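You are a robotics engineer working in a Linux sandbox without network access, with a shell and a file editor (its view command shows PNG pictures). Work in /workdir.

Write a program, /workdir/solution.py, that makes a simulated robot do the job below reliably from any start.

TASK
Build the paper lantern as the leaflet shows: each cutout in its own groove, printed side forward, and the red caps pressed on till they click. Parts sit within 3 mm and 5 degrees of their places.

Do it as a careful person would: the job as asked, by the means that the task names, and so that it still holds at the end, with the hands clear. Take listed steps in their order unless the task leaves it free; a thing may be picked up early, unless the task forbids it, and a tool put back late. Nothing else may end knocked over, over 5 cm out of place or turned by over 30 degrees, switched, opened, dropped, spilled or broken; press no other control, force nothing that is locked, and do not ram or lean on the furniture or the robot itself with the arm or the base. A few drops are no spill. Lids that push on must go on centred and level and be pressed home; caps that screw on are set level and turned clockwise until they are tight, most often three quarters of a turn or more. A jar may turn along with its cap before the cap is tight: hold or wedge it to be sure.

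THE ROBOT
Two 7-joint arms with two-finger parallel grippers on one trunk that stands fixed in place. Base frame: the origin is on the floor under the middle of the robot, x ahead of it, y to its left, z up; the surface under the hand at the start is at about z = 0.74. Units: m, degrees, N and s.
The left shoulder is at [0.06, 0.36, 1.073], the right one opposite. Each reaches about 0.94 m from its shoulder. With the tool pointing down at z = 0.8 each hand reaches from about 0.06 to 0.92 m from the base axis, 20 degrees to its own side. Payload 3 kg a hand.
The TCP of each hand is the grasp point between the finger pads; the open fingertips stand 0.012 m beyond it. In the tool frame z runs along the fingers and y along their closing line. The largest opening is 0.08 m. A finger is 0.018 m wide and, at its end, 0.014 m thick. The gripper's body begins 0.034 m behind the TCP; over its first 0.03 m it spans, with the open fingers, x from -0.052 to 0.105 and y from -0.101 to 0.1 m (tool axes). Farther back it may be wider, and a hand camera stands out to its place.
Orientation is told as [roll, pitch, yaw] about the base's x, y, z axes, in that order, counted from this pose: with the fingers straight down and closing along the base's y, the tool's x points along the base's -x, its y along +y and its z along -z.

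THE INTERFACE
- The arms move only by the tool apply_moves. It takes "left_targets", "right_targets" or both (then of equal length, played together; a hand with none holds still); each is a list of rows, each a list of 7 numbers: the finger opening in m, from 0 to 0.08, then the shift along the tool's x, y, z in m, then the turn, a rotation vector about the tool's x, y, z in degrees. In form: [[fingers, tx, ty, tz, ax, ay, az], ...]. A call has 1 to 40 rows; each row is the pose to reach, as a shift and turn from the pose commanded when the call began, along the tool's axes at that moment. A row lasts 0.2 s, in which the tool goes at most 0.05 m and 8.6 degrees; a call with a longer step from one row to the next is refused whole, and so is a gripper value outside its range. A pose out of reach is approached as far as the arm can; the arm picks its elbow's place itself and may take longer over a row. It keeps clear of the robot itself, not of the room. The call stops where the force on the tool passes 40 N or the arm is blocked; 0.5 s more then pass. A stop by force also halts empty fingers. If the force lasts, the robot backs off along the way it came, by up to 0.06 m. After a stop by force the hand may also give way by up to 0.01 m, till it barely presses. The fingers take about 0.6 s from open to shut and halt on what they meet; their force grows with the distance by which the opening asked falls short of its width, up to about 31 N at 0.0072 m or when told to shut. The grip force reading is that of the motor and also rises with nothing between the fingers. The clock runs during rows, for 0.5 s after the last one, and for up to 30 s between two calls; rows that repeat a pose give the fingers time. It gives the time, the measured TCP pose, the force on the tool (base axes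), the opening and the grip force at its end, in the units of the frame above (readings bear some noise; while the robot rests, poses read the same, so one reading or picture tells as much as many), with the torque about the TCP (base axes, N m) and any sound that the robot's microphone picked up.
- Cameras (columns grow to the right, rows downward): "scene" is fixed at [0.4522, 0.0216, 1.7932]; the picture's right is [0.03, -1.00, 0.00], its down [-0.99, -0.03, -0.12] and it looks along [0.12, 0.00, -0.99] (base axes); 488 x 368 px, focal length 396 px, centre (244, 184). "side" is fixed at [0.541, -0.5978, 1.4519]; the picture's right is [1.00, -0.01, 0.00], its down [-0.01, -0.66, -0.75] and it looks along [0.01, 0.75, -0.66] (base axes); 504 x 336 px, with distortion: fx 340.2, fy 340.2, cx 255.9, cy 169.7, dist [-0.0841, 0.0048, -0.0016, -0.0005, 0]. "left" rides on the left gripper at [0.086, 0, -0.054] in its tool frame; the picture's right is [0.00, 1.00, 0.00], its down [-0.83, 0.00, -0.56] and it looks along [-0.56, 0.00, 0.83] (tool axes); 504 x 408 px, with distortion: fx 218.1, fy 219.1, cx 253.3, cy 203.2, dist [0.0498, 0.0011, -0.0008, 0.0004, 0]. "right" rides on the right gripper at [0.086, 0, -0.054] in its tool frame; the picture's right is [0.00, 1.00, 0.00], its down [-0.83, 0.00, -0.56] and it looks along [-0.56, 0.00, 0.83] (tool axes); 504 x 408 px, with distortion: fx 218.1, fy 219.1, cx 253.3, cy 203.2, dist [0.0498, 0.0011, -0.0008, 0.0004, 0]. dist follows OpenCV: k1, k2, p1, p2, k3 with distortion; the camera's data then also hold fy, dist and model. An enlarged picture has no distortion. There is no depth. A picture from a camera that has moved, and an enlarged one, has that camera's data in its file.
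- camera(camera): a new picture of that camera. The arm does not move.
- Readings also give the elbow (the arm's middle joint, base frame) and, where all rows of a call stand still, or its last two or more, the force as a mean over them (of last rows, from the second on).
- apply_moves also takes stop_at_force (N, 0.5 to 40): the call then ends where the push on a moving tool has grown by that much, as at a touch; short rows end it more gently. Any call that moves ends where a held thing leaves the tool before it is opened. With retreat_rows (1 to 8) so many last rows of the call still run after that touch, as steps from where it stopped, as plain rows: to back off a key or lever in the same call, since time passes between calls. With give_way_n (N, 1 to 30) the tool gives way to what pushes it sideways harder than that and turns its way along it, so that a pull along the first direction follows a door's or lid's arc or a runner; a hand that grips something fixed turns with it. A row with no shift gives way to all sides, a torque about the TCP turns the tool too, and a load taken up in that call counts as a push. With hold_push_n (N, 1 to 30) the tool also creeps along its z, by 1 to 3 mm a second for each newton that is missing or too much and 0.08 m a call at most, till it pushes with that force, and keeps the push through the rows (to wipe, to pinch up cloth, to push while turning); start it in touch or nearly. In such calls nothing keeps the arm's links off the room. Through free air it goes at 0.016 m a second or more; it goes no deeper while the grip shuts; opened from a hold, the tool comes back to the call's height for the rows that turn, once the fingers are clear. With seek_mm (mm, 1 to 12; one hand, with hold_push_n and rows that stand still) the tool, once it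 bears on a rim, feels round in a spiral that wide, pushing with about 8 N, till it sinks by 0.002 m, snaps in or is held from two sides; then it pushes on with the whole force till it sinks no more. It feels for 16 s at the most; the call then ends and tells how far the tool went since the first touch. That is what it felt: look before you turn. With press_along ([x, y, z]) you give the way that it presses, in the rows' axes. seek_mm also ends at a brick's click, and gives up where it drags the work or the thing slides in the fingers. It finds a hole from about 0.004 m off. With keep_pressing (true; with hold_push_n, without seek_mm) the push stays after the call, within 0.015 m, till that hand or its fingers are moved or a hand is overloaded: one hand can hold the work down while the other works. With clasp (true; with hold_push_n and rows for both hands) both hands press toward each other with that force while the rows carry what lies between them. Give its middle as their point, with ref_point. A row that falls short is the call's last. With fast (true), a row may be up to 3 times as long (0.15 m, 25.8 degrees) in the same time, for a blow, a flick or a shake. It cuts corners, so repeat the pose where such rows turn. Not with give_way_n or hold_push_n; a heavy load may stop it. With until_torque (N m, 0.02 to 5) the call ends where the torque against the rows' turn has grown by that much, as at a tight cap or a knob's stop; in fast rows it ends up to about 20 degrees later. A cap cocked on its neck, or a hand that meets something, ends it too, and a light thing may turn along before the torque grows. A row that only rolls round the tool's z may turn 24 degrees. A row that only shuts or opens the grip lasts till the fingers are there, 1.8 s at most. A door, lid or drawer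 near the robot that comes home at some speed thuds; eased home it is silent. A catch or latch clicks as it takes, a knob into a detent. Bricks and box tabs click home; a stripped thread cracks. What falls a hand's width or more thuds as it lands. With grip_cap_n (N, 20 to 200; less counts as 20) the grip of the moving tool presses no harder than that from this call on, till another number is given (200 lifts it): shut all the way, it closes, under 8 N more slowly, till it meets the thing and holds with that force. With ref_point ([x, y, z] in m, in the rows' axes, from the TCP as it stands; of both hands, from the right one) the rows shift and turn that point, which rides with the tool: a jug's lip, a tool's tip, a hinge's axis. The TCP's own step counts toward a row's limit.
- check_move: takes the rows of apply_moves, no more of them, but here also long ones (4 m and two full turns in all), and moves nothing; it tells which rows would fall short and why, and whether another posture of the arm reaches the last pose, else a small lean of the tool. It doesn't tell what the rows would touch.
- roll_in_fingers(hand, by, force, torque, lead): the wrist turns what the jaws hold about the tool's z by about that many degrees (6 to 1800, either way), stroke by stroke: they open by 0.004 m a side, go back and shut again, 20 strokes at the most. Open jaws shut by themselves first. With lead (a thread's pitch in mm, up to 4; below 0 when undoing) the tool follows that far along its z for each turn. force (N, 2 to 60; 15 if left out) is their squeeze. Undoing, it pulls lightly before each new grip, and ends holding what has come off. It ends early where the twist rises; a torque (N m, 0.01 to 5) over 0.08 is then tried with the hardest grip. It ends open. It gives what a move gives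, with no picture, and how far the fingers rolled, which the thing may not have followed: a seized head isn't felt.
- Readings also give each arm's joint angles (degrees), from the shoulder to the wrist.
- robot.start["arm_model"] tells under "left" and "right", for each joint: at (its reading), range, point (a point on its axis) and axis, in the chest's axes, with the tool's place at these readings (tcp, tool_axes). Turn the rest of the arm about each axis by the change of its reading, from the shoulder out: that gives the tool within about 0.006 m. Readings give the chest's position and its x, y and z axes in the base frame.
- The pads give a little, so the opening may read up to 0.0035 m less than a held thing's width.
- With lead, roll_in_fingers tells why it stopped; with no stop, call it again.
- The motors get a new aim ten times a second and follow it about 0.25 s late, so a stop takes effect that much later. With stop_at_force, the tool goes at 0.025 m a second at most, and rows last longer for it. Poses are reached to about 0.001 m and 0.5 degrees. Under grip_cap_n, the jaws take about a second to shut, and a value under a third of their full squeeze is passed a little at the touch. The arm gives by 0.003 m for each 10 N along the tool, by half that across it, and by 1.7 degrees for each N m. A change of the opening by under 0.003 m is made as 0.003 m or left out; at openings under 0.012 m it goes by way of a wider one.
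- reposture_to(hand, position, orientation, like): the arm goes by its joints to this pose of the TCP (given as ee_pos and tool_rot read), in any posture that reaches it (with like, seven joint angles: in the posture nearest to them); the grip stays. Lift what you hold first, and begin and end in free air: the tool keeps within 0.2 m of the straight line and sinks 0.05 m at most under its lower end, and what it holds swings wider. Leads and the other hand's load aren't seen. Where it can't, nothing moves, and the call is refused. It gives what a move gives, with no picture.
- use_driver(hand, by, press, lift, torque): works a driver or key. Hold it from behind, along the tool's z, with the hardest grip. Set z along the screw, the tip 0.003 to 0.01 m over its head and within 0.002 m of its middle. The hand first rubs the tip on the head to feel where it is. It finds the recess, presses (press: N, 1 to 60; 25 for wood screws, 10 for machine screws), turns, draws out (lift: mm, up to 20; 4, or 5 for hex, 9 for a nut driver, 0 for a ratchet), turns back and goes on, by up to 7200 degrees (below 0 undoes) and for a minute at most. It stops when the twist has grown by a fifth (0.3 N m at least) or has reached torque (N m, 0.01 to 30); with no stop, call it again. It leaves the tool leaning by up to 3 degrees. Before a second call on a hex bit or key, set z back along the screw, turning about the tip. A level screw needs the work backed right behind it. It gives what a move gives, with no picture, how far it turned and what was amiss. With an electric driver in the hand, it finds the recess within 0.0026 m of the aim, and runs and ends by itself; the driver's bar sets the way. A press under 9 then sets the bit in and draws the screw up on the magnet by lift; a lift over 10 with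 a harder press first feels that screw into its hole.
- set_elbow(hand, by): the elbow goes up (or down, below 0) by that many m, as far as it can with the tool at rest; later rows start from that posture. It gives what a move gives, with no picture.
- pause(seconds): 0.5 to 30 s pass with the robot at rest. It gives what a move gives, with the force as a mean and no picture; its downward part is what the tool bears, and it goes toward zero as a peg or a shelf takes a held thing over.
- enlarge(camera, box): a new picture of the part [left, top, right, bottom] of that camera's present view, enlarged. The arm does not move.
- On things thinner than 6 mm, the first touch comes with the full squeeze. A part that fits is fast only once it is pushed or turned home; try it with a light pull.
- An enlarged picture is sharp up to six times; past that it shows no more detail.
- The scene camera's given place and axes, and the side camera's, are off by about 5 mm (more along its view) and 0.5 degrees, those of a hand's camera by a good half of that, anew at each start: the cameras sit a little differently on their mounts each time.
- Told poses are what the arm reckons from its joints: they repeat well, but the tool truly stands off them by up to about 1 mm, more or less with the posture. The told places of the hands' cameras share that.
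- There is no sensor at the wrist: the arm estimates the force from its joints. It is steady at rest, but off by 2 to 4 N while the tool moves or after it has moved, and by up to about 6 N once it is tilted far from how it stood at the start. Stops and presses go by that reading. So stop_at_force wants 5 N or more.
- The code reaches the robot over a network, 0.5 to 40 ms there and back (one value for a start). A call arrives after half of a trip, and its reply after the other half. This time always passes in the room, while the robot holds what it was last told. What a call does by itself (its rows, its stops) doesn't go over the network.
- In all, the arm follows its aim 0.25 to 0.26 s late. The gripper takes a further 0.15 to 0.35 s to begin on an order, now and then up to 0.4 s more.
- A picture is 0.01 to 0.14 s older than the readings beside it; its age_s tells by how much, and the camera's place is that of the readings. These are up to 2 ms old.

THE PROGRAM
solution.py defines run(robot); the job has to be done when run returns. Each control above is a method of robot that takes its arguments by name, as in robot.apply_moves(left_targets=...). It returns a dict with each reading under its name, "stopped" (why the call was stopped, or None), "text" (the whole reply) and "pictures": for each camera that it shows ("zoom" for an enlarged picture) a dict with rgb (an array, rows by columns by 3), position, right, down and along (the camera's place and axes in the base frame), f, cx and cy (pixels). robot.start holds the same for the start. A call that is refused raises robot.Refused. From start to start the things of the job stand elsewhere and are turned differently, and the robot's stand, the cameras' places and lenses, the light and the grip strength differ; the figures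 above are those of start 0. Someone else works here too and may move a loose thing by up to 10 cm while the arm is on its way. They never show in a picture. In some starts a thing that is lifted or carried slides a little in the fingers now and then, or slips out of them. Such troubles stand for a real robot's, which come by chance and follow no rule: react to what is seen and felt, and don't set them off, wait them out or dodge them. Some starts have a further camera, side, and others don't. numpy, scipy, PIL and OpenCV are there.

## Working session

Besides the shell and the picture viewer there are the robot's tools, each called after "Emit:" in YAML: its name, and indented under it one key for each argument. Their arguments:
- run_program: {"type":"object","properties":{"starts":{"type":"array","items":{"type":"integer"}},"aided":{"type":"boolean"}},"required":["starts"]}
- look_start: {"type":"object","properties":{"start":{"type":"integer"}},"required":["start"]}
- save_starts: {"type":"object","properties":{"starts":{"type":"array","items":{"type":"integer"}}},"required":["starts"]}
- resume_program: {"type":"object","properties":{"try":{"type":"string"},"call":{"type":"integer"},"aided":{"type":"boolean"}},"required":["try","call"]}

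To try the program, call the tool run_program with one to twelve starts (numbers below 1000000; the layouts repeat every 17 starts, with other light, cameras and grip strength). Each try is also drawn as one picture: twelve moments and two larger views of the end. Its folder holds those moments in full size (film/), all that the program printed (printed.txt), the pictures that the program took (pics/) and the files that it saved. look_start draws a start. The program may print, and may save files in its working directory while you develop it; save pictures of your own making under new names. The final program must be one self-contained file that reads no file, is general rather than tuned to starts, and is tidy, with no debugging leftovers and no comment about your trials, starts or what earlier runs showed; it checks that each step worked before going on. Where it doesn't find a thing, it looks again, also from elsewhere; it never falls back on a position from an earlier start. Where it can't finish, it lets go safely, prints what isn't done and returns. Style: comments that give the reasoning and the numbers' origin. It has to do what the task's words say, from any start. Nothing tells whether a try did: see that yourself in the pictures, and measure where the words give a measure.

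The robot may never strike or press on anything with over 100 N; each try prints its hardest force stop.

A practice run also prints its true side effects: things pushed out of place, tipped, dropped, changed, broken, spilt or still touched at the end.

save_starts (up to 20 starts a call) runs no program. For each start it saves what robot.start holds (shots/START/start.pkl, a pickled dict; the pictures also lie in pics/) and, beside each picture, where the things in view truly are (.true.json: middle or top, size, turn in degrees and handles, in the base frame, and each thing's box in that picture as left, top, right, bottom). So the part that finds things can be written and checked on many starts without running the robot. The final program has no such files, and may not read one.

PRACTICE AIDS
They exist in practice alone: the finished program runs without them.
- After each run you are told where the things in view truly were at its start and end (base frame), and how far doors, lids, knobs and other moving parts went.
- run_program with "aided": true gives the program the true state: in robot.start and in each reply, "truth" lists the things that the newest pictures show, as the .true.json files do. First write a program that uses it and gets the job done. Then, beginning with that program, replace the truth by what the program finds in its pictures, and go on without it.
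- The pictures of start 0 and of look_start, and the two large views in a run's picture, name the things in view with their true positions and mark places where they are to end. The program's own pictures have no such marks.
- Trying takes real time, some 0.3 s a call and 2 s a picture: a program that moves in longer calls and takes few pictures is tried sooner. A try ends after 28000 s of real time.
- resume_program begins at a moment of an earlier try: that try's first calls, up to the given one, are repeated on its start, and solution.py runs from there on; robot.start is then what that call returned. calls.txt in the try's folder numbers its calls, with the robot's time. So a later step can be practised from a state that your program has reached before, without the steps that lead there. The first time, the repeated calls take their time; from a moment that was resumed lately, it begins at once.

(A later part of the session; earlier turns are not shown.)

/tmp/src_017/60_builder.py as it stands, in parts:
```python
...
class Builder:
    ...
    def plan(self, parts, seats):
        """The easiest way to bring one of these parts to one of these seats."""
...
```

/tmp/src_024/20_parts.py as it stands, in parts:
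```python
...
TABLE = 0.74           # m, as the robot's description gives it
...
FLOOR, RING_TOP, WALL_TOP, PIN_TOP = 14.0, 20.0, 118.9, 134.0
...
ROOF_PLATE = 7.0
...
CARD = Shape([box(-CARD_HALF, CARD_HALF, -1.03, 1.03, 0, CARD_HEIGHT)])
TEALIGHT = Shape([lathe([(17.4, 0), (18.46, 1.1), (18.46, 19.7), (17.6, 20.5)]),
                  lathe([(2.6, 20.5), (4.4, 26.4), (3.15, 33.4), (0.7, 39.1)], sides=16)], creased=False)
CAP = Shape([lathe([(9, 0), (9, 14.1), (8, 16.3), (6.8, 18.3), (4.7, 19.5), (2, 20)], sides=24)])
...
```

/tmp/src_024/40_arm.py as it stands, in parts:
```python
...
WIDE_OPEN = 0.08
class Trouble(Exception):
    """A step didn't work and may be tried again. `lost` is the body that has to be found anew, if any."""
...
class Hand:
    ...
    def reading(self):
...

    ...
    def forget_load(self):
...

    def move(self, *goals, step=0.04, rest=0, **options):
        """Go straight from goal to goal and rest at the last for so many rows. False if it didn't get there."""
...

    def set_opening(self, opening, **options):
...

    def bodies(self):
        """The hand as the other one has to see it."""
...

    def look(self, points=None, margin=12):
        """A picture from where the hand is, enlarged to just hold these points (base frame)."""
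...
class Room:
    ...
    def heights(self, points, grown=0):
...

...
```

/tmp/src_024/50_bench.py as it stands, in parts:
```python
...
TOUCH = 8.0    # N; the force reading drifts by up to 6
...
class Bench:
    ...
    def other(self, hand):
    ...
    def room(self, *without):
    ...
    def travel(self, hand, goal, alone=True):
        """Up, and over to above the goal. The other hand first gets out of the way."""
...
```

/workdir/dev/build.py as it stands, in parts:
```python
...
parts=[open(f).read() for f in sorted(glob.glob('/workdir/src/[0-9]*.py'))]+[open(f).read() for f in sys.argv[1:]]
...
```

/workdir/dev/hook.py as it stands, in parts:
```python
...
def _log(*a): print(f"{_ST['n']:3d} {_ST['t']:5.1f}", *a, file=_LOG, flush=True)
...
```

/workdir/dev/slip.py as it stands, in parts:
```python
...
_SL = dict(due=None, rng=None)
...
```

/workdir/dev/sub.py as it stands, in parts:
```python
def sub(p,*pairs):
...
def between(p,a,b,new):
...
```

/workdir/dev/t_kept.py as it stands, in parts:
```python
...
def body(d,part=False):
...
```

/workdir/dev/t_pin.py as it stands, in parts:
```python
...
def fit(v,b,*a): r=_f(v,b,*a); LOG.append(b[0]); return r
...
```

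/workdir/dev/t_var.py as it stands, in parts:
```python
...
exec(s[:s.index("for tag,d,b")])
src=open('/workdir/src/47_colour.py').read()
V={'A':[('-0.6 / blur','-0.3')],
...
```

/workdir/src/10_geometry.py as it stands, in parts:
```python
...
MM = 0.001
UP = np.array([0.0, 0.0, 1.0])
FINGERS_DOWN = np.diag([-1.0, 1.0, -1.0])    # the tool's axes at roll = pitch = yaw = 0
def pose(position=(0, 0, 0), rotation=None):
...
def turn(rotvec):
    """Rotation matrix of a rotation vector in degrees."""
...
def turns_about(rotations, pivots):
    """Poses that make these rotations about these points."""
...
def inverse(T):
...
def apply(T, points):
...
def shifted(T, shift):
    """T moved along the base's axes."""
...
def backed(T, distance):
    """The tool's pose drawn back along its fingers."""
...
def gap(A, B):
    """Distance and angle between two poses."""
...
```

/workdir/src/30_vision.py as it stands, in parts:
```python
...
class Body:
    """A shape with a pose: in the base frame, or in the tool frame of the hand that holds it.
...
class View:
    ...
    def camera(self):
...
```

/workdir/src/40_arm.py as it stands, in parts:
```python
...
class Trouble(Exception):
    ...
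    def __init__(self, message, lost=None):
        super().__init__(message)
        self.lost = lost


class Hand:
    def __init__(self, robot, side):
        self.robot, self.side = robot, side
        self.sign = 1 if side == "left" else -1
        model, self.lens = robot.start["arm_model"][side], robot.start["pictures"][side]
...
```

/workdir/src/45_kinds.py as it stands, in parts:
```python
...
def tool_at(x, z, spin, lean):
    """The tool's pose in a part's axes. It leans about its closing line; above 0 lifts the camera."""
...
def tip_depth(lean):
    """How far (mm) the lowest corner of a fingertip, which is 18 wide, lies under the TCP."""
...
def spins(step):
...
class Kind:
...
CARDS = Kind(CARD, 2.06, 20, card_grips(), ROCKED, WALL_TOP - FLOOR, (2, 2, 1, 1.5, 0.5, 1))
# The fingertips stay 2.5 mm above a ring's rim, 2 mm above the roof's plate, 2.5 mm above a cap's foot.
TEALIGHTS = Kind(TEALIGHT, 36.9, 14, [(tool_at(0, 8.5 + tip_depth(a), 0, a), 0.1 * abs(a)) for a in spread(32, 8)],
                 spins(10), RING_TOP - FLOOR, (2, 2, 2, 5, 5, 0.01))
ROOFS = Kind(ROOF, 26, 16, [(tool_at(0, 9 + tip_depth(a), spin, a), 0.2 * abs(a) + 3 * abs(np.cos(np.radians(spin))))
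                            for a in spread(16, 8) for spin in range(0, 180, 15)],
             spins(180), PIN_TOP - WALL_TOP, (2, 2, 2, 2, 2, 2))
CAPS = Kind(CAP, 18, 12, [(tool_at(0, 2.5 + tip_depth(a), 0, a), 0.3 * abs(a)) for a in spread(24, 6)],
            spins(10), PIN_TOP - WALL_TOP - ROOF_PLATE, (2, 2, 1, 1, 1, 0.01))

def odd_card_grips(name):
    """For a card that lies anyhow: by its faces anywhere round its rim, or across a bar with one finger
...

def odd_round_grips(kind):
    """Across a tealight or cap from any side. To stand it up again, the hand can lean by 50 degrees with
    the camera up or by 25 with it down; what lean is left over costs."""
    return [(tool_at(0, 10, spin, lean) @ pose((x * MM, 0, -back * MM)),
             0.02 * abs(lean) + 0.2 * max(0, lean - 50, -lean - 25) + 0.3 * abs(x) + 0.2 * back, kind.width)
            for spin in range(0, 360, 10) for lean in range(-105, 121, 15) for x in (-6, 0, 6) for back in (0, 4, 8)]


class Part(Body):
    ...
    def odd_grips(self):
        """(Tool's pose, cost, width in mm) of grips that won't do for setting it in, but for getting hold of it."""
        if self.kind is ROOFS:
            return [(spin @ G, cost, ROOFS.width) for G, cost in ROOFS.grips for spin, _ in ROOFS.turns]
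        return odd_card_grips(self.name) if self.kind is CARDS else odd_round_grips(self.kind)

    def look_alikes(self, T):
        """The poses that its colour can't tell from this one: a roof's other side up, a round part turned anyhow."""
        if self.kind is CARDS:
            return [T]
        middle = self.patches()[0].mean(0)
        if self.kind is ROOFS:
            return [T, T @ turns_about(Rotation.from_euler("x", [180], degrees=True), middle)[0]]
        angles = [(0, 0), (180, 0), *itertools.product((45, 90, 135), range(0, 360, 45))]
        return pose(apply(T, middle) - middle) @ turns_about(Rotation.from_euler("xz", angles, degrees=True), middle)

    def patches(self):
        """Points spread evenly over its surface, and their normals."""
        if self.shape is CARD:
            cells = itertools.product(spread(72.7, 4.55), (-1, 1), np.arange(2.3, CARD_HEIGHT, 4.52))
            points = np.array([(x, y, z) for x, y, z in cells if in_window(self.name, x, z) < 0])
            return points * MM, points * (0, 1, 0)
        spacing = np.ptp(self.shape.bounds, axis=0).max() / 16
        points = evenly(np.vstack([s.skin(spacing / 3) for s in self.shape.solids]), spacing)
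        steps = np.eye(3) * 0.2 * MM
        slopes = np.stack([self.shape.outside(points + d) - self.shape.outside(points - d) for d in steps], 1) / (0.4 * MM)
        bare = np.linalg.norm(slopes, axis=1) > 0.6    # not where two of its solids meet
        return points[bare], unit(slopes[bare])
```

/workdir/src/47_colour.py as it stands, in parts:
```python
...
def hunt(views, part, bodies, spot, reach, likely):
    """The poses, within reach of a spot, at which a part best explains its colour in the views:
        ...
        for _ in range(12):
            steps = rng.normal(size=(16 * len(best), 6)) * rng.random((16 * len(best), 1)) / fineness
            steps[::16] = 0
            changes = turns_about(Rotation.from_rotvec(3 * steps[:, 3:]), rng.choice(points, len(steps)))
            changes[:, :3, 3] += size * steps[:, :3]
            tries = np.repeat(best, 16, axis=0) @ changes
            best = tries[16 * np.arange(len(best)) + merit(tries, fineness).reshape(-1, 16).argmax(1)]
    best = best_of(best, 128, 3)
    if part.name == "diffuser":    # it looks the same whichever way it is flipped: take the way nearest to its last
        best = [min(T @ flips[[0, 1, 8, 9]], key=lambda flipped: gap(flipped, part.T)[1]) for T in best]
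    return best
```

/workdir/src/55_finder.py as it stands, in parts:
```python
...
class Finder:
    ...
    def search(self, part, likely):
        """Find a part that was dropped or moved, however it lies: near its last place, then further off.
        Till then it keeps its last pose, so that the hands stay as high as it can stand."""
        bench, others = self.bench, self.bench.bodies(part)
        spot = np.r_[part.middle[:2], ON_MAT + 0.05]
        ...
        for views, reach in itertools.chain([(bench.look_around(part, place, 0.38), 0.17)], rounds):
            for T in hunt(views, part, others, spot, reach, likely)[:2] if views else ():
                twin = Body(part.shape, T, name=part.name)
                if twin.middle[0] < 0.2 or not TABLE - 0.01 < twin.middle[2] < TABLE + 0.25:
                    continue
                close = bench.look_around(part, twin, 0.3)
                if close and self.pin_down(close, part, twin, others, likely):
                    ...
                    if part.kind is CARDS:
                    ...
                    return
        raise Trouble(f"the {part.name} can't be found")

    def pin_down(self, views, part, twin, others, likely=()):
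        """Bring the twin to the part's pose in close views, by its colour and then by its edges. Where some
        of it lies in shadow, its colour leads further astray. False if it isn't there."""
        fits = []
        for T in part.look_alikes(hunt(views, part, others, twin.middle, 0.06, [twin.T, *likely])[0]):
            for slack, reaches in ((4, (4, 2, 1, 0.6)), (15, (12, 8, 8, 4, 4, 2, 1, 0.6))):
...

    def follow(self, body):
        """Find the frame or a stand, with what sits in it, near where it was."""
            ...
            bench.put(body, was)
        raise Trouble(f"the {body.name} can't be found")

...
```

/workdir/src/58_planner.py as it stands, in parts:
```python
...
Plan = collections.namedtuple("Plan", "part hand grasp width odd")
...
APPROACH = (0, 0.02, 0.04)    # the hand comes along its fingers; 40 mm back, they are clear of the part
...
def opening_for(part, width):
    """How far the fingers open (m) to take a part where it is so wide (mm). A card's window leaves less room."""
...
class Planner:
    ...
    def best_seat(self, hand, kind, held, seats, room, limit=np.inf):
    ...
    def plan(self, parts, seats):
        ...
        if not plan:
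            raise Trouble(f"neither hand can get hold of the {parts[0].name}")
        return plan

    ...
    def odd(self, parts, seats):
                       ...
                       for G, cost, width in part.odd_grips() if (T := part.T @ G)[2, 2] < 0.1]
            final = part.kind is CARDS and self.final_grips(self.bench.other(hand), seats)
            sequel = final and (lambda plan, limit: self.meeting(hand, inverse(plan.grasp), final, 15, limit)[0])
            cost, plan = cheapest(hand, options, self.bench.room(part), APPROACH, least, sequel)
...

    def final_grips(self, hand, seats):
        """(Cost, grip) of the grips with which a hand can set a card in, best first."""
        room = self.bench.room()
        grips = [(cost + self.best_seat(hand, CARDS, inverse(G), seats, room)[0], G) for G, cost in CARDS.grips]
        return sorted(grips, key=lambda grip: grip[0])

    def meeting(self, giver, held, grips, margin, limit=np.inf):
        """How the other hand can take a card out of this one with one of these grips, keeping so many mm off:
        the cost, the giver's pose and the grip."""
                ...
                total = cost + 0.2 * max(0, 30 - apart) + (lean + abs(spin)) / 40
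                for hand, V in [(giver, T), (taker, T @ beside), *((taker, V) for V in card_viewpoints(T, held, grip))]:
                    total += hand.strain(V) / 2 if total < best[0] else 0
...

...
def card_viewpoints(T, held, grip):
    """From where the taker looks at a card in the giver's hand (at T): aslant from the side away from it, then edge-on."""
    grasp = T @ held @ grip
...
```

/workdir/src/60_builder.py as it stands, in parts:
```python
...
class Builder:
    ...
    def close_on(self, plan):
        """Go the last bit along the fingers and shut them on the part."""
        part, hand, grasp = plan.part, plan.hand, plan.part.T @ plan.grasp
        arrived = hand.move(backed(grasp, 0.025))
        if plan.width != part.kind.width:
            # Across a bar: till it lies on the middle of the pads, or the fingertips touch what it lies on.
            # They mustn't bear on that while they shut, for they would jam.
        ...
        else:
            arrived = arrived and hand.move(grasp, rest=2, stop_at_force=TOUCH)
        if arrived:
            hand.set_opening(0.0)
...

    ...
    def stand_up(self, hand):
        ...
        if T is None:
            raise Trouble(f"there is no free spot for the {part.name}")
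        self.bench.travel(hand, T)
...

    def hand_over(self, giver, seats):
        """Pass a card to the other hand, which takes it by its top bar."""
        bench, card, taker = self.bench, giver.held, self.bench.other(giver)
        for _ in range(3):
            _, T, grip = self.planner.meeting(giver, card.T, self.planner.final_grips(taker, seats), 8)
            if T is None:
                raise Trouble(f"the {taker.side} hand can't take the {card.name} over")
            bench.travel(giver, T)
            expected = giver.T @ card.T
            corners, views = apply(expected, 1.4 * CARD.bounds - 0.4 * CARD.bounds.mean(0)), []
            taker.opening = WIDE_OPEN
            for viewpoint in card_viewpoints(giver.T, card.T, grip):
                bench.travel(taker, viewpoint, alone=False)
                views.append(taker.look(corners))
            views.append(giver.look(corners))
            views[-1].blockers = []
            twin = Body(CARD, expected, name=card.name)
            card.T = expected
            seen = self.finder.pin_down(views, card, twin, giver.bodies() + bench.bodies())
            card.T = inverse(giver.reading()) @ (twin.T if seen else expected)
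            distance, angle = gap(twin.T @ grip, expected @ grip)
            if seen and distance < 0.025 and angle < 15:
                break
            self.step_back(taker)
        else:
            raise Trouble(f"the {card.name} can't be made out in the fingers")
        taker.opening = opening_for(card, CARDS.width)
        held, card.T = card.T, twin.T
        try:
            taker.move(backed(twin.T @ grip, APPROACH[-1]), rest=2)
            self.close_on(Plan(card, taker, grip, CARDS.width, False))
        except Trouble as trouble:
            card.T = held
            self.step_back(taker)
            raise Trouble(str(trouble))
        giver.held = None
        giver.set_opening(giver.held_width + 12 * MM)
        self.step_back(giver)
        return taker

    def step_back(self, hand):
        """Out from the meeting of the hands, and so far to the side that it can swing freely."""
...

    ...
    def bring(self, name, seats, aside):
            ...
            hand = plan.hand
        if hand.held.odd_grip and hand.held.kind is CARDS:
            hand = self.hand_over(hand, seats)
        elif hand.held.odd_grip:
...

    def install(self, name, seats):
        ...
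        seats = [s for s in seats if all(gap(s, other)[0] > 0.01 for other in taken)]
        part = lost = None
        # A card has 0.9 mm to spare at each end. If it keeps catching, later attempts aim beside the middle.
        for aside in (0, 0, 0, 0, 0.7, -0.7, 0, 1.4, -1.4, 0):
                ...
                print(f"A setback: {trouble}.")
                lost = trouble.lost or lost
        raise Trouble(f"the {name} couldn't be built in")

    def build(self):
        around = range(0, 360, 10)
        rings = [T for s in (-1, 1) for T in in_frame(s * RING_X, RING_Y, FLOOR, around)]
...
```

```bash
cd /workdir; cp -r src /tmp/src_026; python - <<'E'
exec(open('dev/sub.py').read())
sub('45_kinds.py','''# The fingertips stay 2.5 mm above a ring's rim, 2 mm above the roof's plate, 2.5 mm above a cap's foot.
TEALIGHTS = Kind(TEALIGHT, 36.9, 14, [(tool_at(0, 8.5 + tip_depth(a), 0, a), 0.1 * abs(a)) for a in spread(32, 8)],
                 spins(10), RING_TOP - FLOOR, (2, 2, 2, 5, 5, 0.01))
''','''# The fingertips stay 2.5 mm above a ring's rim, 2 mm above the roof's plate, 2.5 mm above a cap's foot.
# Beside the mat's edge a tealight or cap may have to be taken higher up, which holds it less well.
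TEALIGHTS = Kind(TEALIGHT, 36.9, 14, [(tool_at(0, z + tip_depth(a), 0, a), 0.1 * abs(a) + cost)
                                      for a in spread(32, 8) for z, cost in ((8.5, 0), (12, 4))],
                 spins(10), RING_TOP - FLOOR, (2, 2, 2, 5, 5, 0.01))
''','''CAPS = Kind(CAP, 18, 12, [(tool_at(0, 2.5 + tip_depth(a), 0, a), 0.3 * abs(a)) for a in spread(24, 6)],
''','''CAPS = Kind(CAP, 18, 12, [(tool_at(0, z + tip_depth(a), 0, a), 0.3 * abs(a) + cost)
                          for a in spread(24, 6) for z, cost in ((2.5, 0), (9.5, 6))],
''','''for x in (-6, 0, 6) for back in (0, 4, 8)]''','''for x in (-6, 0, 6) for back in (0, 4, 8)]''')
sub('60_builder.py','''        arrived = hand.move(backed(grasp, 0.025))
        if plan.width != part.kind.width:
''','''        hand.move(backed(grasp, 0.025))
        if plan.width != part.kind.width:
''','''            arrived = arrived and hand.move(grasp, rest=2, stop_at_force=TOUCH)
''','''            # The force reading of a tilted tool may drift enough for a stop: what counts is how far it got.
            hand.move(grasp, rest=2, stop_at_force=TOUCH)
            arrived = gap(hand.T, grasp)[0] < 1.5 * MM
''')
E
sed -n 1,40p dev/t_kept.py; timeout 550 python dev/t_pin.py '026_start*' 2>&1 | grep -i roof | cut -c1-200
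```

```text
exec(open('/workdir/dev/lib.py').read())
import time
def body(d,part=False):
    sh=eval(d['shape']) if isinstance(d['shape'],str) else Shape([Solid(l,dr) for l,dr in d['shape']])
    b=Part({id(CARD):CARDS,id(TEALIGHT):TEALIGHTS,id(CAP):CAPS,id(ROOF):ROOFS}[id(sh)],d['T'],d['name']) if part else Body(sh,d['T'],name=d['name'],hand=d['hand'] or None)
    b.colour=d['colour']; return b
def view(d):
    v=View.__new__(View); v.rgb=cv2.imdecode(d['png'],1); v.smooth=cv2.GaussianBlur(v.rgb.astype(np.float32),(0,0),.7)
    v.f,v.centre=d['f'],d['centre']; v.size=np.array(v.rgb.shape[1::-1]); v.mount=Body(None,d['mount']); v.tensors={}
    v.carrier=Body(None,d['carrier']); v.blockers=[body(b) for b in d['blockers']]; v.number=d['number']; return v
def kept(pattern):
    for f in sorted(glob.glob('/workdir/runs/'+pattern+'/hunts.pkl')):
        for h in load(f): yield f.split('/')[-2]+':%d'%h['n'],h
def wire(v,T,part,im,sc=1,col=(255,0,255)):
    pts=part.shape.outline(apply(inverse(T),v.camera[:3,3]),3/v.f)[0]
    for p in v.project(apply(T,pts))[0]: cv2.circle(im,tuple(int(c) for c in ((p+.5)*sc-.5)*16),10,col,-1,cv2.LINE_AA,4)
def show(views,part,T,label=''):
    out=[]
    for v in views:
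        im=np.ascontiguousarray(v.rgb).copy(); wire(v,T,part,im); cv2.putText(im,label,(4,16),0,.5,(255,255,0),1); out.append(im)
    return out
026_start12:223 roof False err 23.4 tilt 178/0 ['0.59/1223 t178', '0.42/1207 t166', '0.41/1487 t10', '0.35/1521 t14'] 8s
026_start12:229 roof False err 174.6 tilt 140/0 ['0.39/903 t140', '0.37/849 t137', '0.36/1085 t43', '0.36/1107 t36'] 8s
026_start12:245 roof False err 206.6 tilt 144/0 ['0.38/1003 t144', '0.39/1170 t38', '0.37/1032 t144', '0.38/1178 t37'] 8s
026_start12:252 roof False err 287.4 tilt 95/0 ['0.34/968 t95', '0.36/1152 t87', '0.30/940 t95', '0.31/1136 t85'] 8s
026_start12:265 roof False err 286.7 tilt 158/0 ['0.33/1091 t158', '0.32/1095 t157', '0.34/1269 t22', '0.33/1273 t23'] 8s
026_start12:271 roof False err 235.7 tilt 151/0 ['0.35/1038 t151', '0.35/1049 t150', '0.35/1223 t27', '0.35/1223 t29'] 8s
026_start12:283 roof False err 325.4 tilt 171/0 ['0.30/1161 t171', '0.28/1142 t167', '0.30/1445 t9', '0.29/1426 t13'] 8s
026_start12:289 roof False err 260.8 tilt 141/0 ['0.31/1011 t141', '0.31/1019 t130', '0.35/1254 t36', '0.32/1263 t37'] 8s
026_start12:303 roof False err 21.6 tilt 174/0 ['0.51/1214 t174', '0.39/1238 t163', '0.38/1515 t12', '0.34/1456 t15'] 9s
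026_start12:309 roof False err 173.3 tilt 142/0 ['0.42/909 t142', '0.37/875 t139', '0.39/1112 t36', '0.39/1108 t40'] 8s
026_start12:325 roof False err 299.8 tilt 169/0 ['0.30/1081 t169', '0.29/1107 t175', '0.33/1293 t10', '0.27/1326 t6'] 8s
026_start12:337 roof False err 313.2 tilt 115/0 ['0.30/1092 t115', '0.28/1125 t118', '0.31/1397 t65', '0.30/1353 t67'] 7s
026_start12:343 roof False err 236.4 tilt 151/0 ['0.37/1084 t151', '0.36/1082 t153', '0.37/1294 t28', '0.35/1279 t25'] 8s
026_start12:355 roof False err 321.8 tilt 132/0 ['0.29/1131 t132', '0.28/1113 t128', '0.28/1388 t55', '0.28/1401 t52'] 7s
026_start12:361 roof False err 233.5 tilt 151/0 ['0.36/1075 t151', '0.36/1083 t149', '0.38/1242 t30', '0.35/1281 t32'] 7s
026_start12:375 roof False err 22.3 tilt 175/0 ['0.51/1229 t175', '0.39/1203 t166', '0.41/1483 t10', '0.34/1477 t15'] 7s
026_start12:381 roof False err 176.7 tilt 141/0 ['0.40/886 t141', '0.37/881 t139', '0.40/1112 t40', '0.38/1118 t37'] 7s
026_start12:398 roof False err 282.0 tilt 163/0 ['0.36/1148 t163', '0.36/1170 t159', '0.39/1433 t17', '0.36/1429 t21'] 7s
026_start12:411 roof False err 298.9 tilt 117/0 ['0.30/1104 t117', '0.29/1078 t118', '0.32/1357 t62', '0.31/1358 t62'] 7s
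026_start12:417 roof False err 236.3 tilt 153/0 ['0.36/1056 t153', '0.33/1045 t151', '0.35/1185 t24', '0.34/1215 t28'] 8s
026_start12:429 roof False err 327.4 tilt 163/0 ['0.30/1114 t163', '0.29/1132 t168', '0.31/1428 t17', '0.30/1402 t16'] 7s
026_start12:435 roof False err 257.2 tilt 144/0 ['0.33/1050 t144', '0.31/1042 t136', '0.34/1296 t35', '0.32/1287 t35'] 8s
026_start12:449 roof False err 21.2 tilt 174/0 ['0.52/1248 t174', '0.40/1216 t165', '0.41/1468 t9', '0.35/1525 t14'] 7s
026_start12:455 roof False err 175.1 tilt 142/0 ['0.40/889 t142', '0.40/1104 t33', '0.36/882 t140', '0.37/1107 t40'] 7s
026_start12:471 roof False err 197.8 tilt 144/0 ['0.39/846 t144', '0.37/828 t143', '0.39/1031 t34', '0.38/1005 t36'] 7s
026_start12:477 roof False err 323.7 tilt 121/0 ['0.28/1073 t121', '0.27/1062 t122', '0.27/1365 t55', '0.26/1359 t60'] 7s
026_start12:489 roof False err 308.8 tilt 115/0 ['0.28/1142 t115', '0.27/1137 t115', '0.29/1350 t65', '0.29/1390 t65'] 8s
026_start12:495 roof False err 234.2 tilt 151/0 ['0.35/1077 t151', '0.37/1252 t29', '0.33/1078 t150', '0.37/1289 t30'] 8s
026_start12:507 roof False err 249.0 tilt 151/0 ['0.37/1083 t151', '0.37/1127 t154', '0.38/1346 t26', '0.35/1350 t29'] 8s
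026_start12:513 roof False err 328.5 tilt 168/0 ['0.30/1100 t168', '0.28/1118 t168', '0.26/1405 t11', '0.26/1402 t13'] 8s
026_start12:527 roof False err 21.6 tilt 175/0 ['0.52/1239 t175', '0.42/1210 t165', '0.42/1513 t10', '0.38/1476 t15'] 8s
026_start12:533 roof False err 173.0 tilt 138/0 ['0.38/892 t138', '0.41/1122 t35', '0.40/1101 t42', '0.34/878 t137'] 8s
026_start12:549 roof False err 205.3 tilt 141/0 ['0.38/998 t141', '0.38/1018 t141', '0.40/1187 t38', '0.38/1168 t38'] 8s
026_start12:555 roof False err 301.6 tilt 121/0 ['0.28/1112 t121', '0.29/1136 t121', '0.31/1399 t59', '0.30/1398 t59'] 8s
026_start12:567 roof False err 310.0 tilt 114/0 ['0.28/1175 t114', '0.26/1167 t113', '0.29/1350 t67', '0.28/1388 t66'] 8s
026_start12:573 roof True err 1.8 tilt 0/0 ['0.86/1361 t0', '0.84/1088 t180', '0.58/1120 t179', '0.53/1415 t3'] 8s
026_start3:158 roof True err 1.3 tilt 0/0 ['0.82/1552 t0', '0.82/1552 t0', '0.78/1281 t180', '0.78/1281 t180'] 8s
026_start4:220 roof True err 1.5 tilt 179/178 ['0.89/1264 t179', '0.88/1226 t179', '0.79/1502 t0', '0.56/1500 t3'] 7s
```

```bash
cd /workdir; timeout 550 python dev/t_pin.py '026_start12' 223 573 | cut -c1-200
```

```text
026_start12:223 roof False err 23.4 tilt 178/0 ['0.59/1223 t178', '0.42/1207 t166', '0.41/1487 t10', '0.35/1521 t14'] 8s
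026_start12:573 roof True err 1.8 tilt 0/0 ['0.86/1361 t0', '0.84/1088 t180', '0.58/1120 t179', '0.53/1415 t3'] 8s
```

View /workdir/v/a.png

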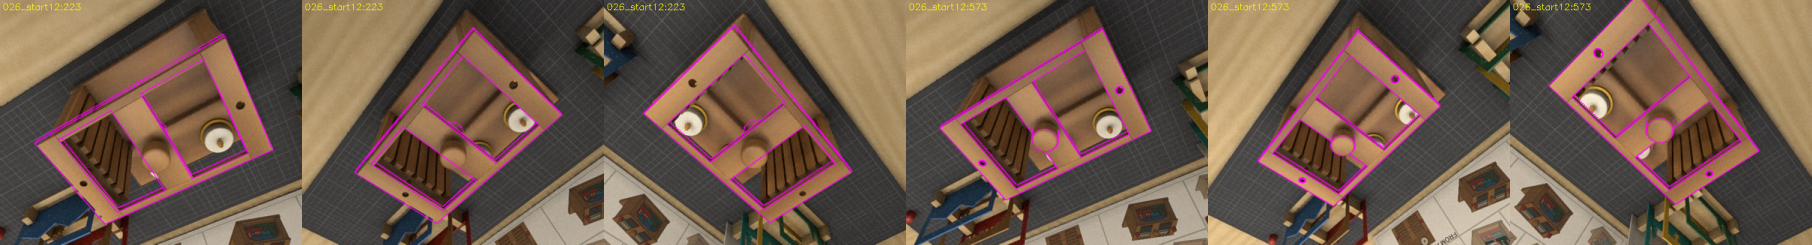

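```bash
cd /workdir; python - <<'E'
exec(open('dev/sub.py').read())
sub('45_kinds.py','''        middle = self.patches()[0].mean(0)
        if self.kind is ROOFS:
            return [T, T @ turns_about(Rotation.from_euler("x", [180], degrees=True), middle)[0]]
''','''        if self.kind is ROOFS:
            return [T, T @ pose((0, 0, ROOF_PLATE * MM), turn((180, 0, 0)))]
        middle = self.patches()[0].mean(0)
''')
between('55_finder.py','''        fits = []
        for T in part.look_alikes(''','''    def follow(self, body):''','''        twin.T, fits = hunt(views, part, others, twin.middle, 0.06, [twin.T, *likely])[0], []
        for _ in range(2):    # the second time from the best of the first
            for T in part.look_alikes(twin.T):
                for slack, reaches in ((4, (4, 2, 1, 0.6)), (15, (12, 8, 8, 4, 4, 2, 1, 0.6))):
                    fits.append(Body(part.shape, T, (slack,) * 3 + (3 * slack,) * 3, name=part.name))
                    fit(views, fits[-1:], [b for b in others if b.shape is not CARD], reaches)
            best = max(fits, key=lambda body: body.seen * (body.support - 0.55))
            twin.T = best.T
            if part.kind is not ROOFS and not 0.45 < best.support < 0.75:
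                break
        return best.support > 0.6 and best.seen >= 40

''')
sub('55_finder.py','''                if twin.middle[0] < 0.2 or not TABLE - 0.01 < twin.middle[2] < TABLE + 0.25:
                    continue
''','''                points = apply(T, part.shape.skin)
                afloat = np.min(points[:, 2] - bench.room(part, bench.keep_out).heights(points)) > 0.04
                if afloat or twin.middle[0] < 0.2 or twin.middle[2] < TABLE - 0.01:
                    continue
''','''reach, likely)[:2] if views else ():''','''reach, likely) if views else ():''')
E
cat dev/sub.py; grep -n "def follow" -B6 -A2 src/55_finder.py; python dev/build.py; timeout 550 python dev/t_pin.py '026_start12' 223 303 375 449 527 573 | cut -c1-200;  timeout 550 python dev/t_pin.py '026_start[34]' | cut -c1-200
```

```text
def sub(p,*pairs):
    p='/workdir/src/'+p; s=open(p).read()
    for a,b in zip(pairs[::2],pairs[1::2]):
        assert a in s,(p,a); s=s.replace(a,b)
    open(p,'w').write(s)
def between(p,a,b,new):
    p='/workdir/src/'+p; s=open(p).read(); i=s.index(a); j=s.index(b,i) if b else len(s)
    open(p,'w').write(s[:i]+new+s[j:])
197-            best = max(fits, key=lambda body: body.seen * (body.support - 0.55))
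198-            twin.T = best.T
199-            if part.kind is not ROOFS and not 0.45 < best.support < 0.75:
200-                break
201-        return best.support > 0.6 and best.seen >= 40
202-
203:    def follow(self, body):
204-        """Find the frame or a stand, with what sits in it, near where it was."""
205-        bench, was = self.bench, body.T
2128 lines
026_start12:223 roof True err 1.9 tilt 0/0 ['0.85/1457 t0', '0.85/1457 t0', '0.82/1180 t180', '0.82/1180 t180', '0.59/1223 t178'] 9s
026_start12:303 roof True err 2.0 tilt 0/0 ['0.87/1457 t0', '0.85/1181 t180', '0.51/1210 t175', '0.51/1214 t174', '0.51/1506 t4'] 9s
026_start12:375 roof True err 2.0 tilt 0/0 ['0.85/1457 t0', '0.83/1202 t180', '0.59/1491 t2', '0.52/1224 t175', '0.51/1229 t175'] 10s
026_start12:449 roof True err 1.9 tilt 0/0 ['0.84/1487 t0', '0.84/1210 t179', '0.52/1250 t174', '0.52/1248 t174', '0.50/1526 t6'] 9s
026_start12:527 roof True err 1.9 tilt 0/0 ['0.86/1462 t0', '0.83/1184 t180', '0.52/1240 t175', '0.52/1239 t175', '0.51/1507 t3'] 10s
026_start12:573 roof True err 1.8 tilt 0/0 ['0.86/1361 t0', '0.86/1361 t0', '0.86/1361 t0', '0.84/1088 t180', '0.84/1088 t180'] 9s
026_start3:83 tealight True err 1.2 tilt 0/0 ['0.99/285 t0', '0.99/283 t0', '0.99/222 t179', '0.99/222 t179', '0.99/222 t179'] 15s
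026_start3:158 roof True err 1.3 tilt 0/0 ['0.82/1552 t0', '0.82/1552 t0', '0.82/1552 t0', '0.82/1552 t0', '0.78/1281 t180'] 10s
026_start3:209 cap True err 0.6 tilt 1/0 ['0.77/106 t1', '0.77/106 t1', '0.77/106 t1', '0.77/104 t0', '0.76/106 t1'] 13s
026_start4:77 tealight True  ['1.00/289 t0', '1.00/289 t0', '1.00/288 t0', '1.00/287 t0', '1.00/287 t0'] 15s
026_start4:101 tealight True err 1.8 tilt 0/0 ['0.91/283 t0', '0.91/283 t0', '0.90/284 t0', '0.91/222 t180', '0.91/222 t180'] 15s
026_start4:147 tealight True err 1.3 tilt 92/91 ['1.00/282 t92', '1.00/283 t92', '0.65/296 t88', '0.59/241 t141', '0.56/241 t141'] 15s
026_start4:175 tealight True err 286.1 tilt 0/0 ['0.82/282 t0', '0.82/282 t0', '0.81/281 t0', '0.81/281 t0', '0.82/222 t180'] 13s
026_start4:220 roof True err 1.5 tilt 179/178 ['0.89/1264 t179', '0.89/1264 t179', '0.89/1264 t179', '0.88/1226 t179', '0.79/1502 t0'] 8s
026_start4:245 cap True err 1.9 tilt 90/90 ['0.83/165 t90', '0.81/165 t89', '0.81/165 t89', '0.81/165 t89', '0.79/165 t89'] 13s
```

```bash
cd /workdir; python - <<'E'
exec(open('dev/sub.py').read())
sub('40_arm.py','''        self.lost = lost

''','''        self.lost = lost


class DeadEnd(Trouble):
    """Trying again helps only if a fresh look shows things to be otherwise."""

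''')
sub('55_finder.py','''raise Trouble(f"the {part.name} can't be found")''','''raise DeadEnd(f"the {part.name} can't be found")''',
'''raise Trouble(f"the {body.name} can't be found")''','''raise DeadEnd(f"the {body.name} can't be found")''')
sub('58_planner.py','''raise Trouble(f"neither hand can get hold of the {parts[0].name}")''','''raise DeadEnd(f"neither hand can get hold of the {parts[0].name}", parts[0])''',
'''            final = part.kind is CARDS and self.final_grips(self.bench.other(hand), seats)
''','''            final = part.needs_hand_over(UP @ part.T[:3, :3]) and self.final_grips(self.bench.other(hand), part.kind, seats)
''','''    def final_grips(self, hand, seats):
        """(Cost, grip) of the grips with which a hand can set a card in, best first."""
        room = self.bench.room()
        grips = [(cost + self.best_seat(hand, CARDS, inverse(G), seats, room)[0], G) for G, cost in CARDS.grips]
        return sorted(grips, key=lambda grip: grip[0])
''','''    def final_grips(self, hand, kind, seats):
        """(Cost, grip) of the grips with which a hand can set a part in, best first."""
        room = self.bench.room()
        grips = [(cost + self.best_seat(hand, kind, inverse(G), seats, room)[0], G) for G, cost in kind.grips]
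        return sorted(grips, key=lambda grip: grip[0])
''','''"""How the other hand can take a card out of this one''','''"""How the other hand can take a part out of this one''',
'card_viewpoints','viewpoints','From where the taker looks at a card in the giver\'s hand (at T): aslant from the side away from it, then edge-on.','From where the taker looks at what the giver (at T) holds: aslant from the side away from it, then straight.')
sub('45_kinds.py','''        if self.kind is ROOFS:
            return [(spin @ G, cost, ROOFS.width) for G, cost in ROOFS.grips for spin, _ in ROOFS.turns]
        return odd_card_grips(self.name) if self.kind is CARDS else odd_round_grips(self.kind)
''','''        if self.kind is ROOFS:
            return odd_roof_grips(knob_up=self.T[2, 2] > 0)
        return odd_card_grips(self.name) if self.kind is CARDS else odd_round_grips(self.kind)

    def needs_hand_over(self, toward_hand):
        """Whether setting it down won't put an odd grip from this side (its own axes) right."""
        return self.kind is CARDS or self.kind is ROOFS and toward_hand[2] < 0
''','''def odd_round_grips(kind):''','''def odd_roof_grips(knob_up):
    """By the knob, or else from beneath across the middle bar, so far from the knob that the other hand can take that."""
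    if knob_up:
        return [(spin @ G, cost, ROOFS.width) for G, cost in ROOFS.grips for spin, _ in ROOFS.turns]
    under = [pose((0, y * MM, ROOF_PLATE * MM), turn((180, 0, 0))) for y in (-33, 33)]
    return [(T @ tool_at(0, tip_depth(lean), spin, lean), 0.05 * abs(lean), 29.8)
            for T in under for spin in (90, 270) for lean in spread(30, 10)]


def odd_round_grips(kind):''')
between('60_builder.py','    def hand_over(self, giver, seats):','    def step_back(self, hand):','''    def hand_over(self, giver, seats):
        """Pass the held part to the other hand, which takes it as it is to be set in."""
        bench, part, taker = self.bench, giver.held, self.bench.other(giver)
        for _ in range(3):
            _, T, grip = self.planner.meeting(giver, part.T, self.planner.final_grips(taker, part.kind, seats), 8)
            if T is None:
                raise DeadEnd(f"the {taker.side} hand can't take the {part.name} over")
            bench.travel(giver, T)
            expected, bounds = giver.T @ part.T, part.shape.bounds
            corners, views = apply(expected, 1.4 * bounds - 0.4 * bounds.mean(0)), []
            taker.opening = WIDE_OPEN
            for viewpoint in viewpoints(giver.T, part.T, grip):
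                bench.travel(taker, viewpoint, alone=False)
                views.append(taker.look(corners))
            views.append(giver.look(corners))
            views[-1].blockers = []
            twin = Body(part.shape, expected, name=part.name)
            part.T = expected
            seen = self.finder.pin_down(views, part, twin, giver.bodies() + bench.bodies())
            part.T = inverse(giver.reading()) @ (twin.T if seen else expected)
            distance, angle = gap(twin.T @ grip, expected @ grip)
            if seen and distance < 0.025 and angle < 15:
                break
            self.step_back(taker)
        else:
            raise Trouble(f"the {part.name} can't be made out in the fingers")
        taker.opening = opening_for(part, part.kind.width)
        held, part.T = part.T, twin.T
        try:
            taker.move(backed(twin.T @ grip, APPROACH[-1]), rest=2)
            self.close_on(Plan(part, taker, grip, part.kind.width, False))
        except Trouble as trouble:
            part.T = held
            self.step_back(taker)
            raise Trouble(str(trouble))
        giver.held = None
        giver.set_opening(giver.held_width + 12 * MM)
        self.step_back(giver)
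        return taker

''')
sub('60_builder.py','''raise Trouble(f"there is no free spot''','''raise DeadEnd(f"there is no free spot''',
'''        if hand.held.odd_grip and hand.held.kind is CARDS:
''','''        if hand.held.odd_grip and hand.held.needs_hand_over(-hand.held.T[2, :3]):
''','''        part = lost = None
''','''        part, lost, dead_ends = None, None, 0
''','''                lost = trouble.lost or lost
''','''                lost = trouble.lost or lost
                dead_ends += isinstance(trouble, DeadEnd)
                if dead_ends == 3:
                    break
''')
sub('45_kinds.py','''        if self.kind is CARDS:
            return [T]
        if self.kind is ROOFS:''','''        if self.kind is CARDS:
            return [T]
        if self.kind is ROOFS:''')
sub('47_colour.py','''    if part.name == "diffuser":    # it looks the same whichever way it is flipped: take the way nearest to its last
        best = [min(T @ flips[[0, 1, 8, 9]], key=lambda flipped: gap(flipped, part.T)[1]) for T in best]
    return best
''','''    return best
''')
sub('45_kinds.py','''    def patches(self):''','''    def like_last(self, T):
        """The diffuser is the same however it is flipped, the roof when turned round: the way nearest to its last pose."""
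        axes = {"diffuser": np.eye(3), "roof": [UP]}.get(self.name, [])
        flips = turns_about(Rotation.from_rotvec(np.pi * np.vstack([np.zeros(3), *axes])), self.shape.bounds.mean(0))
        return min(T @ flips, key=lambda flipped: gap(flipped, self.T)[1])

    def patches(self):''')
sub('55_finder.py','''            twin.T = best.T
''','''            twin.T = part.like_last(best.T)
''')
E
cat > dev/flip.py <<'E'
# ---- development only: lay the roof on its back ----
_take0 = Builder.take
_FL = dict(done=False)
def _take(self, plan):
    _take0(self, plan)
    if plan.part.kind is ROOFS and not _FL['done']:
        _FL['done'] = True
        hand = plan.hand; rng = _SL['rng']; start = hand.T; part = plan.part
        T = pose(part.rested_at[:3, 3] + (-0.08, 0, 0.22), turn((0, -100 - 10 * rng.random(), 0)) @ FINGERS_DOWN)
        hand.move(shifted(hand.T, UP * 0.1)); 
        try:
            hand.move(T, rest=2)
            hand.set_opening(0.08); hand.move(backed(hand.T, 0.05)); hand.move(hand.T, rest=5)
        except Trouble: pass
        if hand.held: hand.forget_load()
        _ST['alltruth'] = hand.robot.camera(camera='scene').get('truth', [])
        _log('   truth', [(t['name'], t['centre'], t['yaw'], t['tilt']) for t in _ST['alltruth'] if 'roof' in t['name']])
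        raise Trouble('the roof slipped out of the fingers', part)
Builder.take = _take
E
cat > dev/cfg.py <<'E'
SEED = 0
STEPS = ('roof',)
DROPS = ()
E
python dev/build.py dev/hook.py dev/keep.py dev/cfg.py dev/slip.py dev/flip.py
```

```text
2318 lines
```

Emit:
run_program:
  starts: [0,1,4,11]
  aided: true

```text
start 0: the program ran to its end; ended at 186 s after 104 calls; force stops 0; side effects: none; picture: runs/027_start0/film.png
truly, at the start (base frame, m): lantern frame middle [0.642, 0.12, 0.815], turned -90.0 degrees; gate cutout middle [0.735, -0.1, 0.806], turned -90.0 degrees; fir cutout middle [0.695, 0.34, 0.806], turned -90.0 degrees; village cutout middle [0.775, -0.1, 0.806], turned -90.0 degrees; forest cutout middle [0.775, 0.34, 0.806], turned -90.0 degrees; mountain cutout middle [0.695, -0.1, 0.806], turned -90.0 degrees; star cutout middle [0.737, 0.34, 0.806], turned -90.0 degrees; diffuser sheet middle [0.815, 0.34, 0.806], turned -90.0 degrees; roof frame middle [0.534, 0.344, 0.763], turned 159.0 degrees; battery tealight middle [0.537, -0.193, 0.767], turned -117.0 degrees; battery tealight middle [0.6, -0.16, 0.767], turned 60.0 degrees; pin cap middle [0.549, -0.063, 0.758], turned -24.0 degrees; pin cap middle [0.699, -0.225, 0.758], turned 92.0 degrees; card stand middle [0.735, -0.1, 0.764], turned -90.0 degrees; project board middle [0.69, 0.12, 0.744], turned -90.0 degrees; card stand middle [0.755, 0.34, 0.764], turned -90.0 degrees
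truly, at the end (base frame, m): lantern frame middle [0.642, 0.12, 0.815], turned -90.0 degrees; gate cutout middle [0.735, -0.1, 0.806], turned -90.0 degrees; fir cutout middle [0.695, 0.34, 0.806], turned -90.0 degrees; village cutout middle [0.775, -0.1, 0.806], turned -90.0 degrees; forest cutout middle [0.775, 0.34, 0.806], turned -90.0 degrees; mountain cutout middle [0.695, -0.1, 0.806], turned -90.0 degrees; star cutout middle [0.737, 0.34, 0.806], turned -90.0 degrees; diffuser sheet middle [0.815, 0.34, 0.806], turned -90.0 degrees; roof frame middle [0.613, 0.12, 0.882], turned -90.0 degrees; battery tealight middle [0.537, -0.193, 0.767], turned -117.0 degrees; battery tealight middle [0.6, -0.16, 0.767], turned 60.0 degrees; pin cap middle [0.549, -0.063, 0.758], turned -24.0 degrees; pin cap middle [0.699, -0.225, 0.758], turned 92.0 degrees; napkin middle [0.393, -0.619, 0.761], its own corners [[0.403, -0.575, 0.74], [0.446, -0.665, 0.747], [0.327, -0.732, 0.74], [0.28, -0.566, 0.74]], 35% lying open
A setback: the roof slipped out of the fingers.
The lantern is built.

start 1: the program ran to its end; ended at 146 s after 85 calls; force stops 0; side effects: none; picture: runs/027_start1/film.png
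truly, at the start (base frame, m): lantern frame middle [0.595, 0.012, 0.815], turned -17.0 degrees; gate cutout middle [0.73, -0.2, 0.806], turned -90.0 degrees; fir cutout middle [0.691, 0.24, 0.806], turned -90.0 degrees; village cutout middle [0.77, -0.2, 0.806], turned -90.0 degrees; forest cutout middle [0.771, 0.24, 0.806], turned -90.0 degrees; mountain cutout middle [0.69, -0.2, 0.806], turned -90.0 degrees; star cutout middle [0.733, 0.24, 0.806], turned -90.0 degrees; diffuser sheet middle [0.811, 0.239, 0.806], turned -90.0 degrees; roof frame middle [0.543, 0.32, 0.763], turned -88.0 degrees; battery tealight middle [0.532, -0.236, 0.767], turned -143.0 degrees; battery tealight middle [0.527, -0.322, 0.767], turned 3.0 degrees; pin cap middle [0.6, -0.265, 0.758], turned -164.0 degrees; pin cap middle [0.648, -0.261, 0.758], turned -103.0 degrees; card stand middle [0.751, 0.24, 0.764], turned -90.0 degrees; card stand middle [0.73, -0.2, 0.764], turned -90.0 degrees; project board middle [0.685, 0.02, 0.744], turned -90.0 degrees
truly, at the end (base frame, m): lantern frame middle [0.595, 0.012, 0.815], turned -17.0 degrees; gate cutout middle [0.73, -0.2, 0.806], turned -90.0 degrees; fir cutout middle [0.691, 0.24, 0.806], turned -90.0 degrees; village cutout middle [0.77, -0.2, 0.806], turned -90.0 degrees; forest cutout middle [0.771, 0.24, 0.806], turned -90.0 degrees; mountain cutout middle [0.69, -0.2, 0.806], turned -90.0 degrees; star cutout middle [0.733, 0.24, 0.806], turned -90.0 degrees; diffuser sheet middle [0.811, 0.239, 0.806], turned -90.0 degrees; roof frame middle [0.544, 0.321, 0.763], turned -88.0 degrees; battery tealight middle [0.532, -0.236, 0.767], turned -143.0 degrees; battery tealight middle [0.527, -0.322, 0.767], turned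 3.0 degrees; pin cap middle [0.6, -0.265, 0.758], turned -164.0 degrees; pin cap middle [0.648, -0.261, 0.758], turned -103.0 degrees
A setback: the roof slipped out of the fingers.
A setback: the left hand was stopped on its way.
A setback: the left hand was stopped on its way.
A setback: the left hand was stopped on its way.
A setback: the left hand was stopped on its way.
A setback: the left hand was stopped on its way.
A setback: the left hand was stopped on its way.
A setback: the left hand was stopped on its way.
A setback: the left hand was stopped on its way.
A setback: the left hand was stopped on its way.
The lantern is built.

start 4: the program ran to its end; ended at 201 s after 108 calls; force stops 0; side effects: none; picture: runs/027_start4/film.png
truly, at the start (base frame, m): lantern frame middle [0.677, 0.064, 0.815], turned -112.0 degrees; gate cutout middle [0.785, -0.15, 0.806], turned -90.0 degrees; fir cutout middle [0.745, 0.29, 0.806], turned -90.0 degrees; village cutout middle [0.825, -0.15, 0.806], turned -90.0 degrees; forest cutout middle [0.825, 0.29, 0.806], turned -90.0 degrees; mountain cutout middle [0.745, -0.15, 0.806], turned -90.0 degrees; star cutout middle [0.787, 0.29, 0.806], turned -90.0 degrees; diffuser sheet middle [0.865, 0.29, 0.806], turned -90.0 degrees; roof frame middle [0.606, 0.298, 0.763], turned -99.0 degrees; battery tealight middle [0.567, -0.146, 0.764], turned -126.0 degrees; battery tealight middle [0.649, -0.259, 0.767], turned 94.0 degrees; pin cap middle [0.595, -0.096, 0.758], turned -115.0 degrees; pin cap middle [0.867, -0.229, 0.758], turned -80.0 degrees; project board middle [0.74, 0.07, 0.744], turned -90.0 degrees; card stand middle [0.805, 0.29, 0.764], turned -90.0 degrees; card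 stand middle [0.785, -0.15, 0.764], turned -90.0 degrees
truly, at the end (base frame, m): lantern frame middle [0.677, 0.064, 0.815], turned -112.0 degrees; gate cutout middle [0.785, -0.15, 0.806], turned -90.0 degrees; fir cutout middle [0.745, 0.29, 0.806], turned -90.0 degrees; village cutout middle [0.825, -0.15, 0.806], turned -90.0 degrees; forest cutout middle [0.825, 0.29, 0.806], turned -90.0 degrees; mountain cutout middle [0.745, -0.15, 0.806], turned -90.0 degrees; star cutout middle [0.787, 0.29, 0.806], turned -90.0 degrees; diffuser sheet middle [0.865, 0.29, 0.806], turned -90.0 degrees; roof frame middle [0.65, 0.075, 0.882], turned -112.0 degrees; battery tealight middle [0.567, -0.146, 0.764], turned -126.0 degrees; battery tealight middle [0.649, -0.259, 0.767], turned 94.0 degrees; pin cap middle [0.595, -0.096, 0.758], turned -115.0 degrees; pin cap middle [0.867, -0.229, 0.758], turned -80.0 degrees; napkin middle [0.443, -0.669, 0.761], its own corners [[0.454, -0.624, 0.74], [0.497, -0.715, 0.747], [0.377, -0.782, 0.74], [0.33, -0.616, 0.74]], 35% lying open
A setback: the roof slipped out of the fingers.
The lantern is built.

start 11: the program ran to its end; ended at 205 s after 111 calls; force stops 0; side effects: none; picture: runs/027_start11/film.png
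truly, at the start (base frame, m): lantern frame middle [0.545, 0.254, 0.815], turned 103.0 degrees; gate cutout middle [0.742, -0.05, 0.806], turned -90.0 degrees; fir cutout middle [0.703, 0.39, 0.806], turned -90.0 degrees; village cutout middle [0.782, -0.05, 0.806], turned -90.0 degrees; forest cutout middle [0.783, 0.39, 0.806], turned -90.0 degrees; mountain cutout middle [0.702, -0.05, 0.806], turned -90.0 degrees; star cutout middle [0.745, 0.39, 0.806], turned -90.0 degrees; diffuser sheet middle [0.823, 0.39, 0.806], turned -90.0 degrees; roof frame middle [0.56, 0.459, 0.763], turned 15.0 degrees; battery tealight middle [0.59, 0.052, 0.767], turned 167.0 degrees; battery tealight middle [0.561, -0.018, 0.767], turned 10.0 degrees; pin cap middle [0.561, -0.067, 0.758], turned 12.0 degrees; pin cap middle [0.746, -0.151, 0.758], turned 21.0 degrees; napkin middle [0.393, -0.569, 0.761], its own corners [[0.404, -0.524, 0.74], [0.447, -0.615, 0.747], [0.327, -0.682, 0.74], [0.28, -0.516, 0.74]], 35% lying open; napkin middle [0.608, -0.582, 0.763], its own corners [[0.628, -0.554, 0.742], [0.66, -0.623, 0.76], [0.683, -0.635, 0.786], [0.515, -0.648, 0.74]], 27% lying open; card stand middle [0.763, 0.39, 0.764], turned -90.0 degrees
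truly, at the end (base frame, m): lantern frame middle [0.545, 0.254, 0.815], turned 103.0 degrees; gate cutout middle [0.742, -0.05, 0.806], turned -90.0 degrees; fir cutout middle [0.703, 0.39, 0.806], turned -90.0 degrees; village cutout middle [0.782, -0.05, 0.806], turned -90.0 degrees; forest cutout middle [0.783, 0.39, 0.806], turned -90.0 degrees; mountain cutout middle [0.702, -0.05, 0.806], turned -90.0 degrees; star cutout middle [0.745, 0.39, 0.806], turned -90.0 degrees; diffuser sheet middle [0.823, 0.39, 0.806], turned -90.0 degrees; roof frame middle [0.574, 0.261, 0.882], turned 103.0 degrees; battery tealight middle [0.59, 0.052, 0.767], turned 167.0 degrees; battery tealight middle [0.561, -0.018, 0.767], turned 10.0 degrees; pin cap middle [0.561, -0.067, 0.758], turned 12.0 degrees; pin cap middle [0.746, -0.151, 0.758], turned 21.0 degrees; napkin middle [0.393, -0.569, 0.761], its own corners [[0.404, -0.524, 0.74], [0.447, -0.615, 0.747], [0.327, -0.682, 0.74], [0.28, -0.516, 0.74]], 35% lying open
A setback: the roof slipped out of the fingers.
The lantern is built.
```

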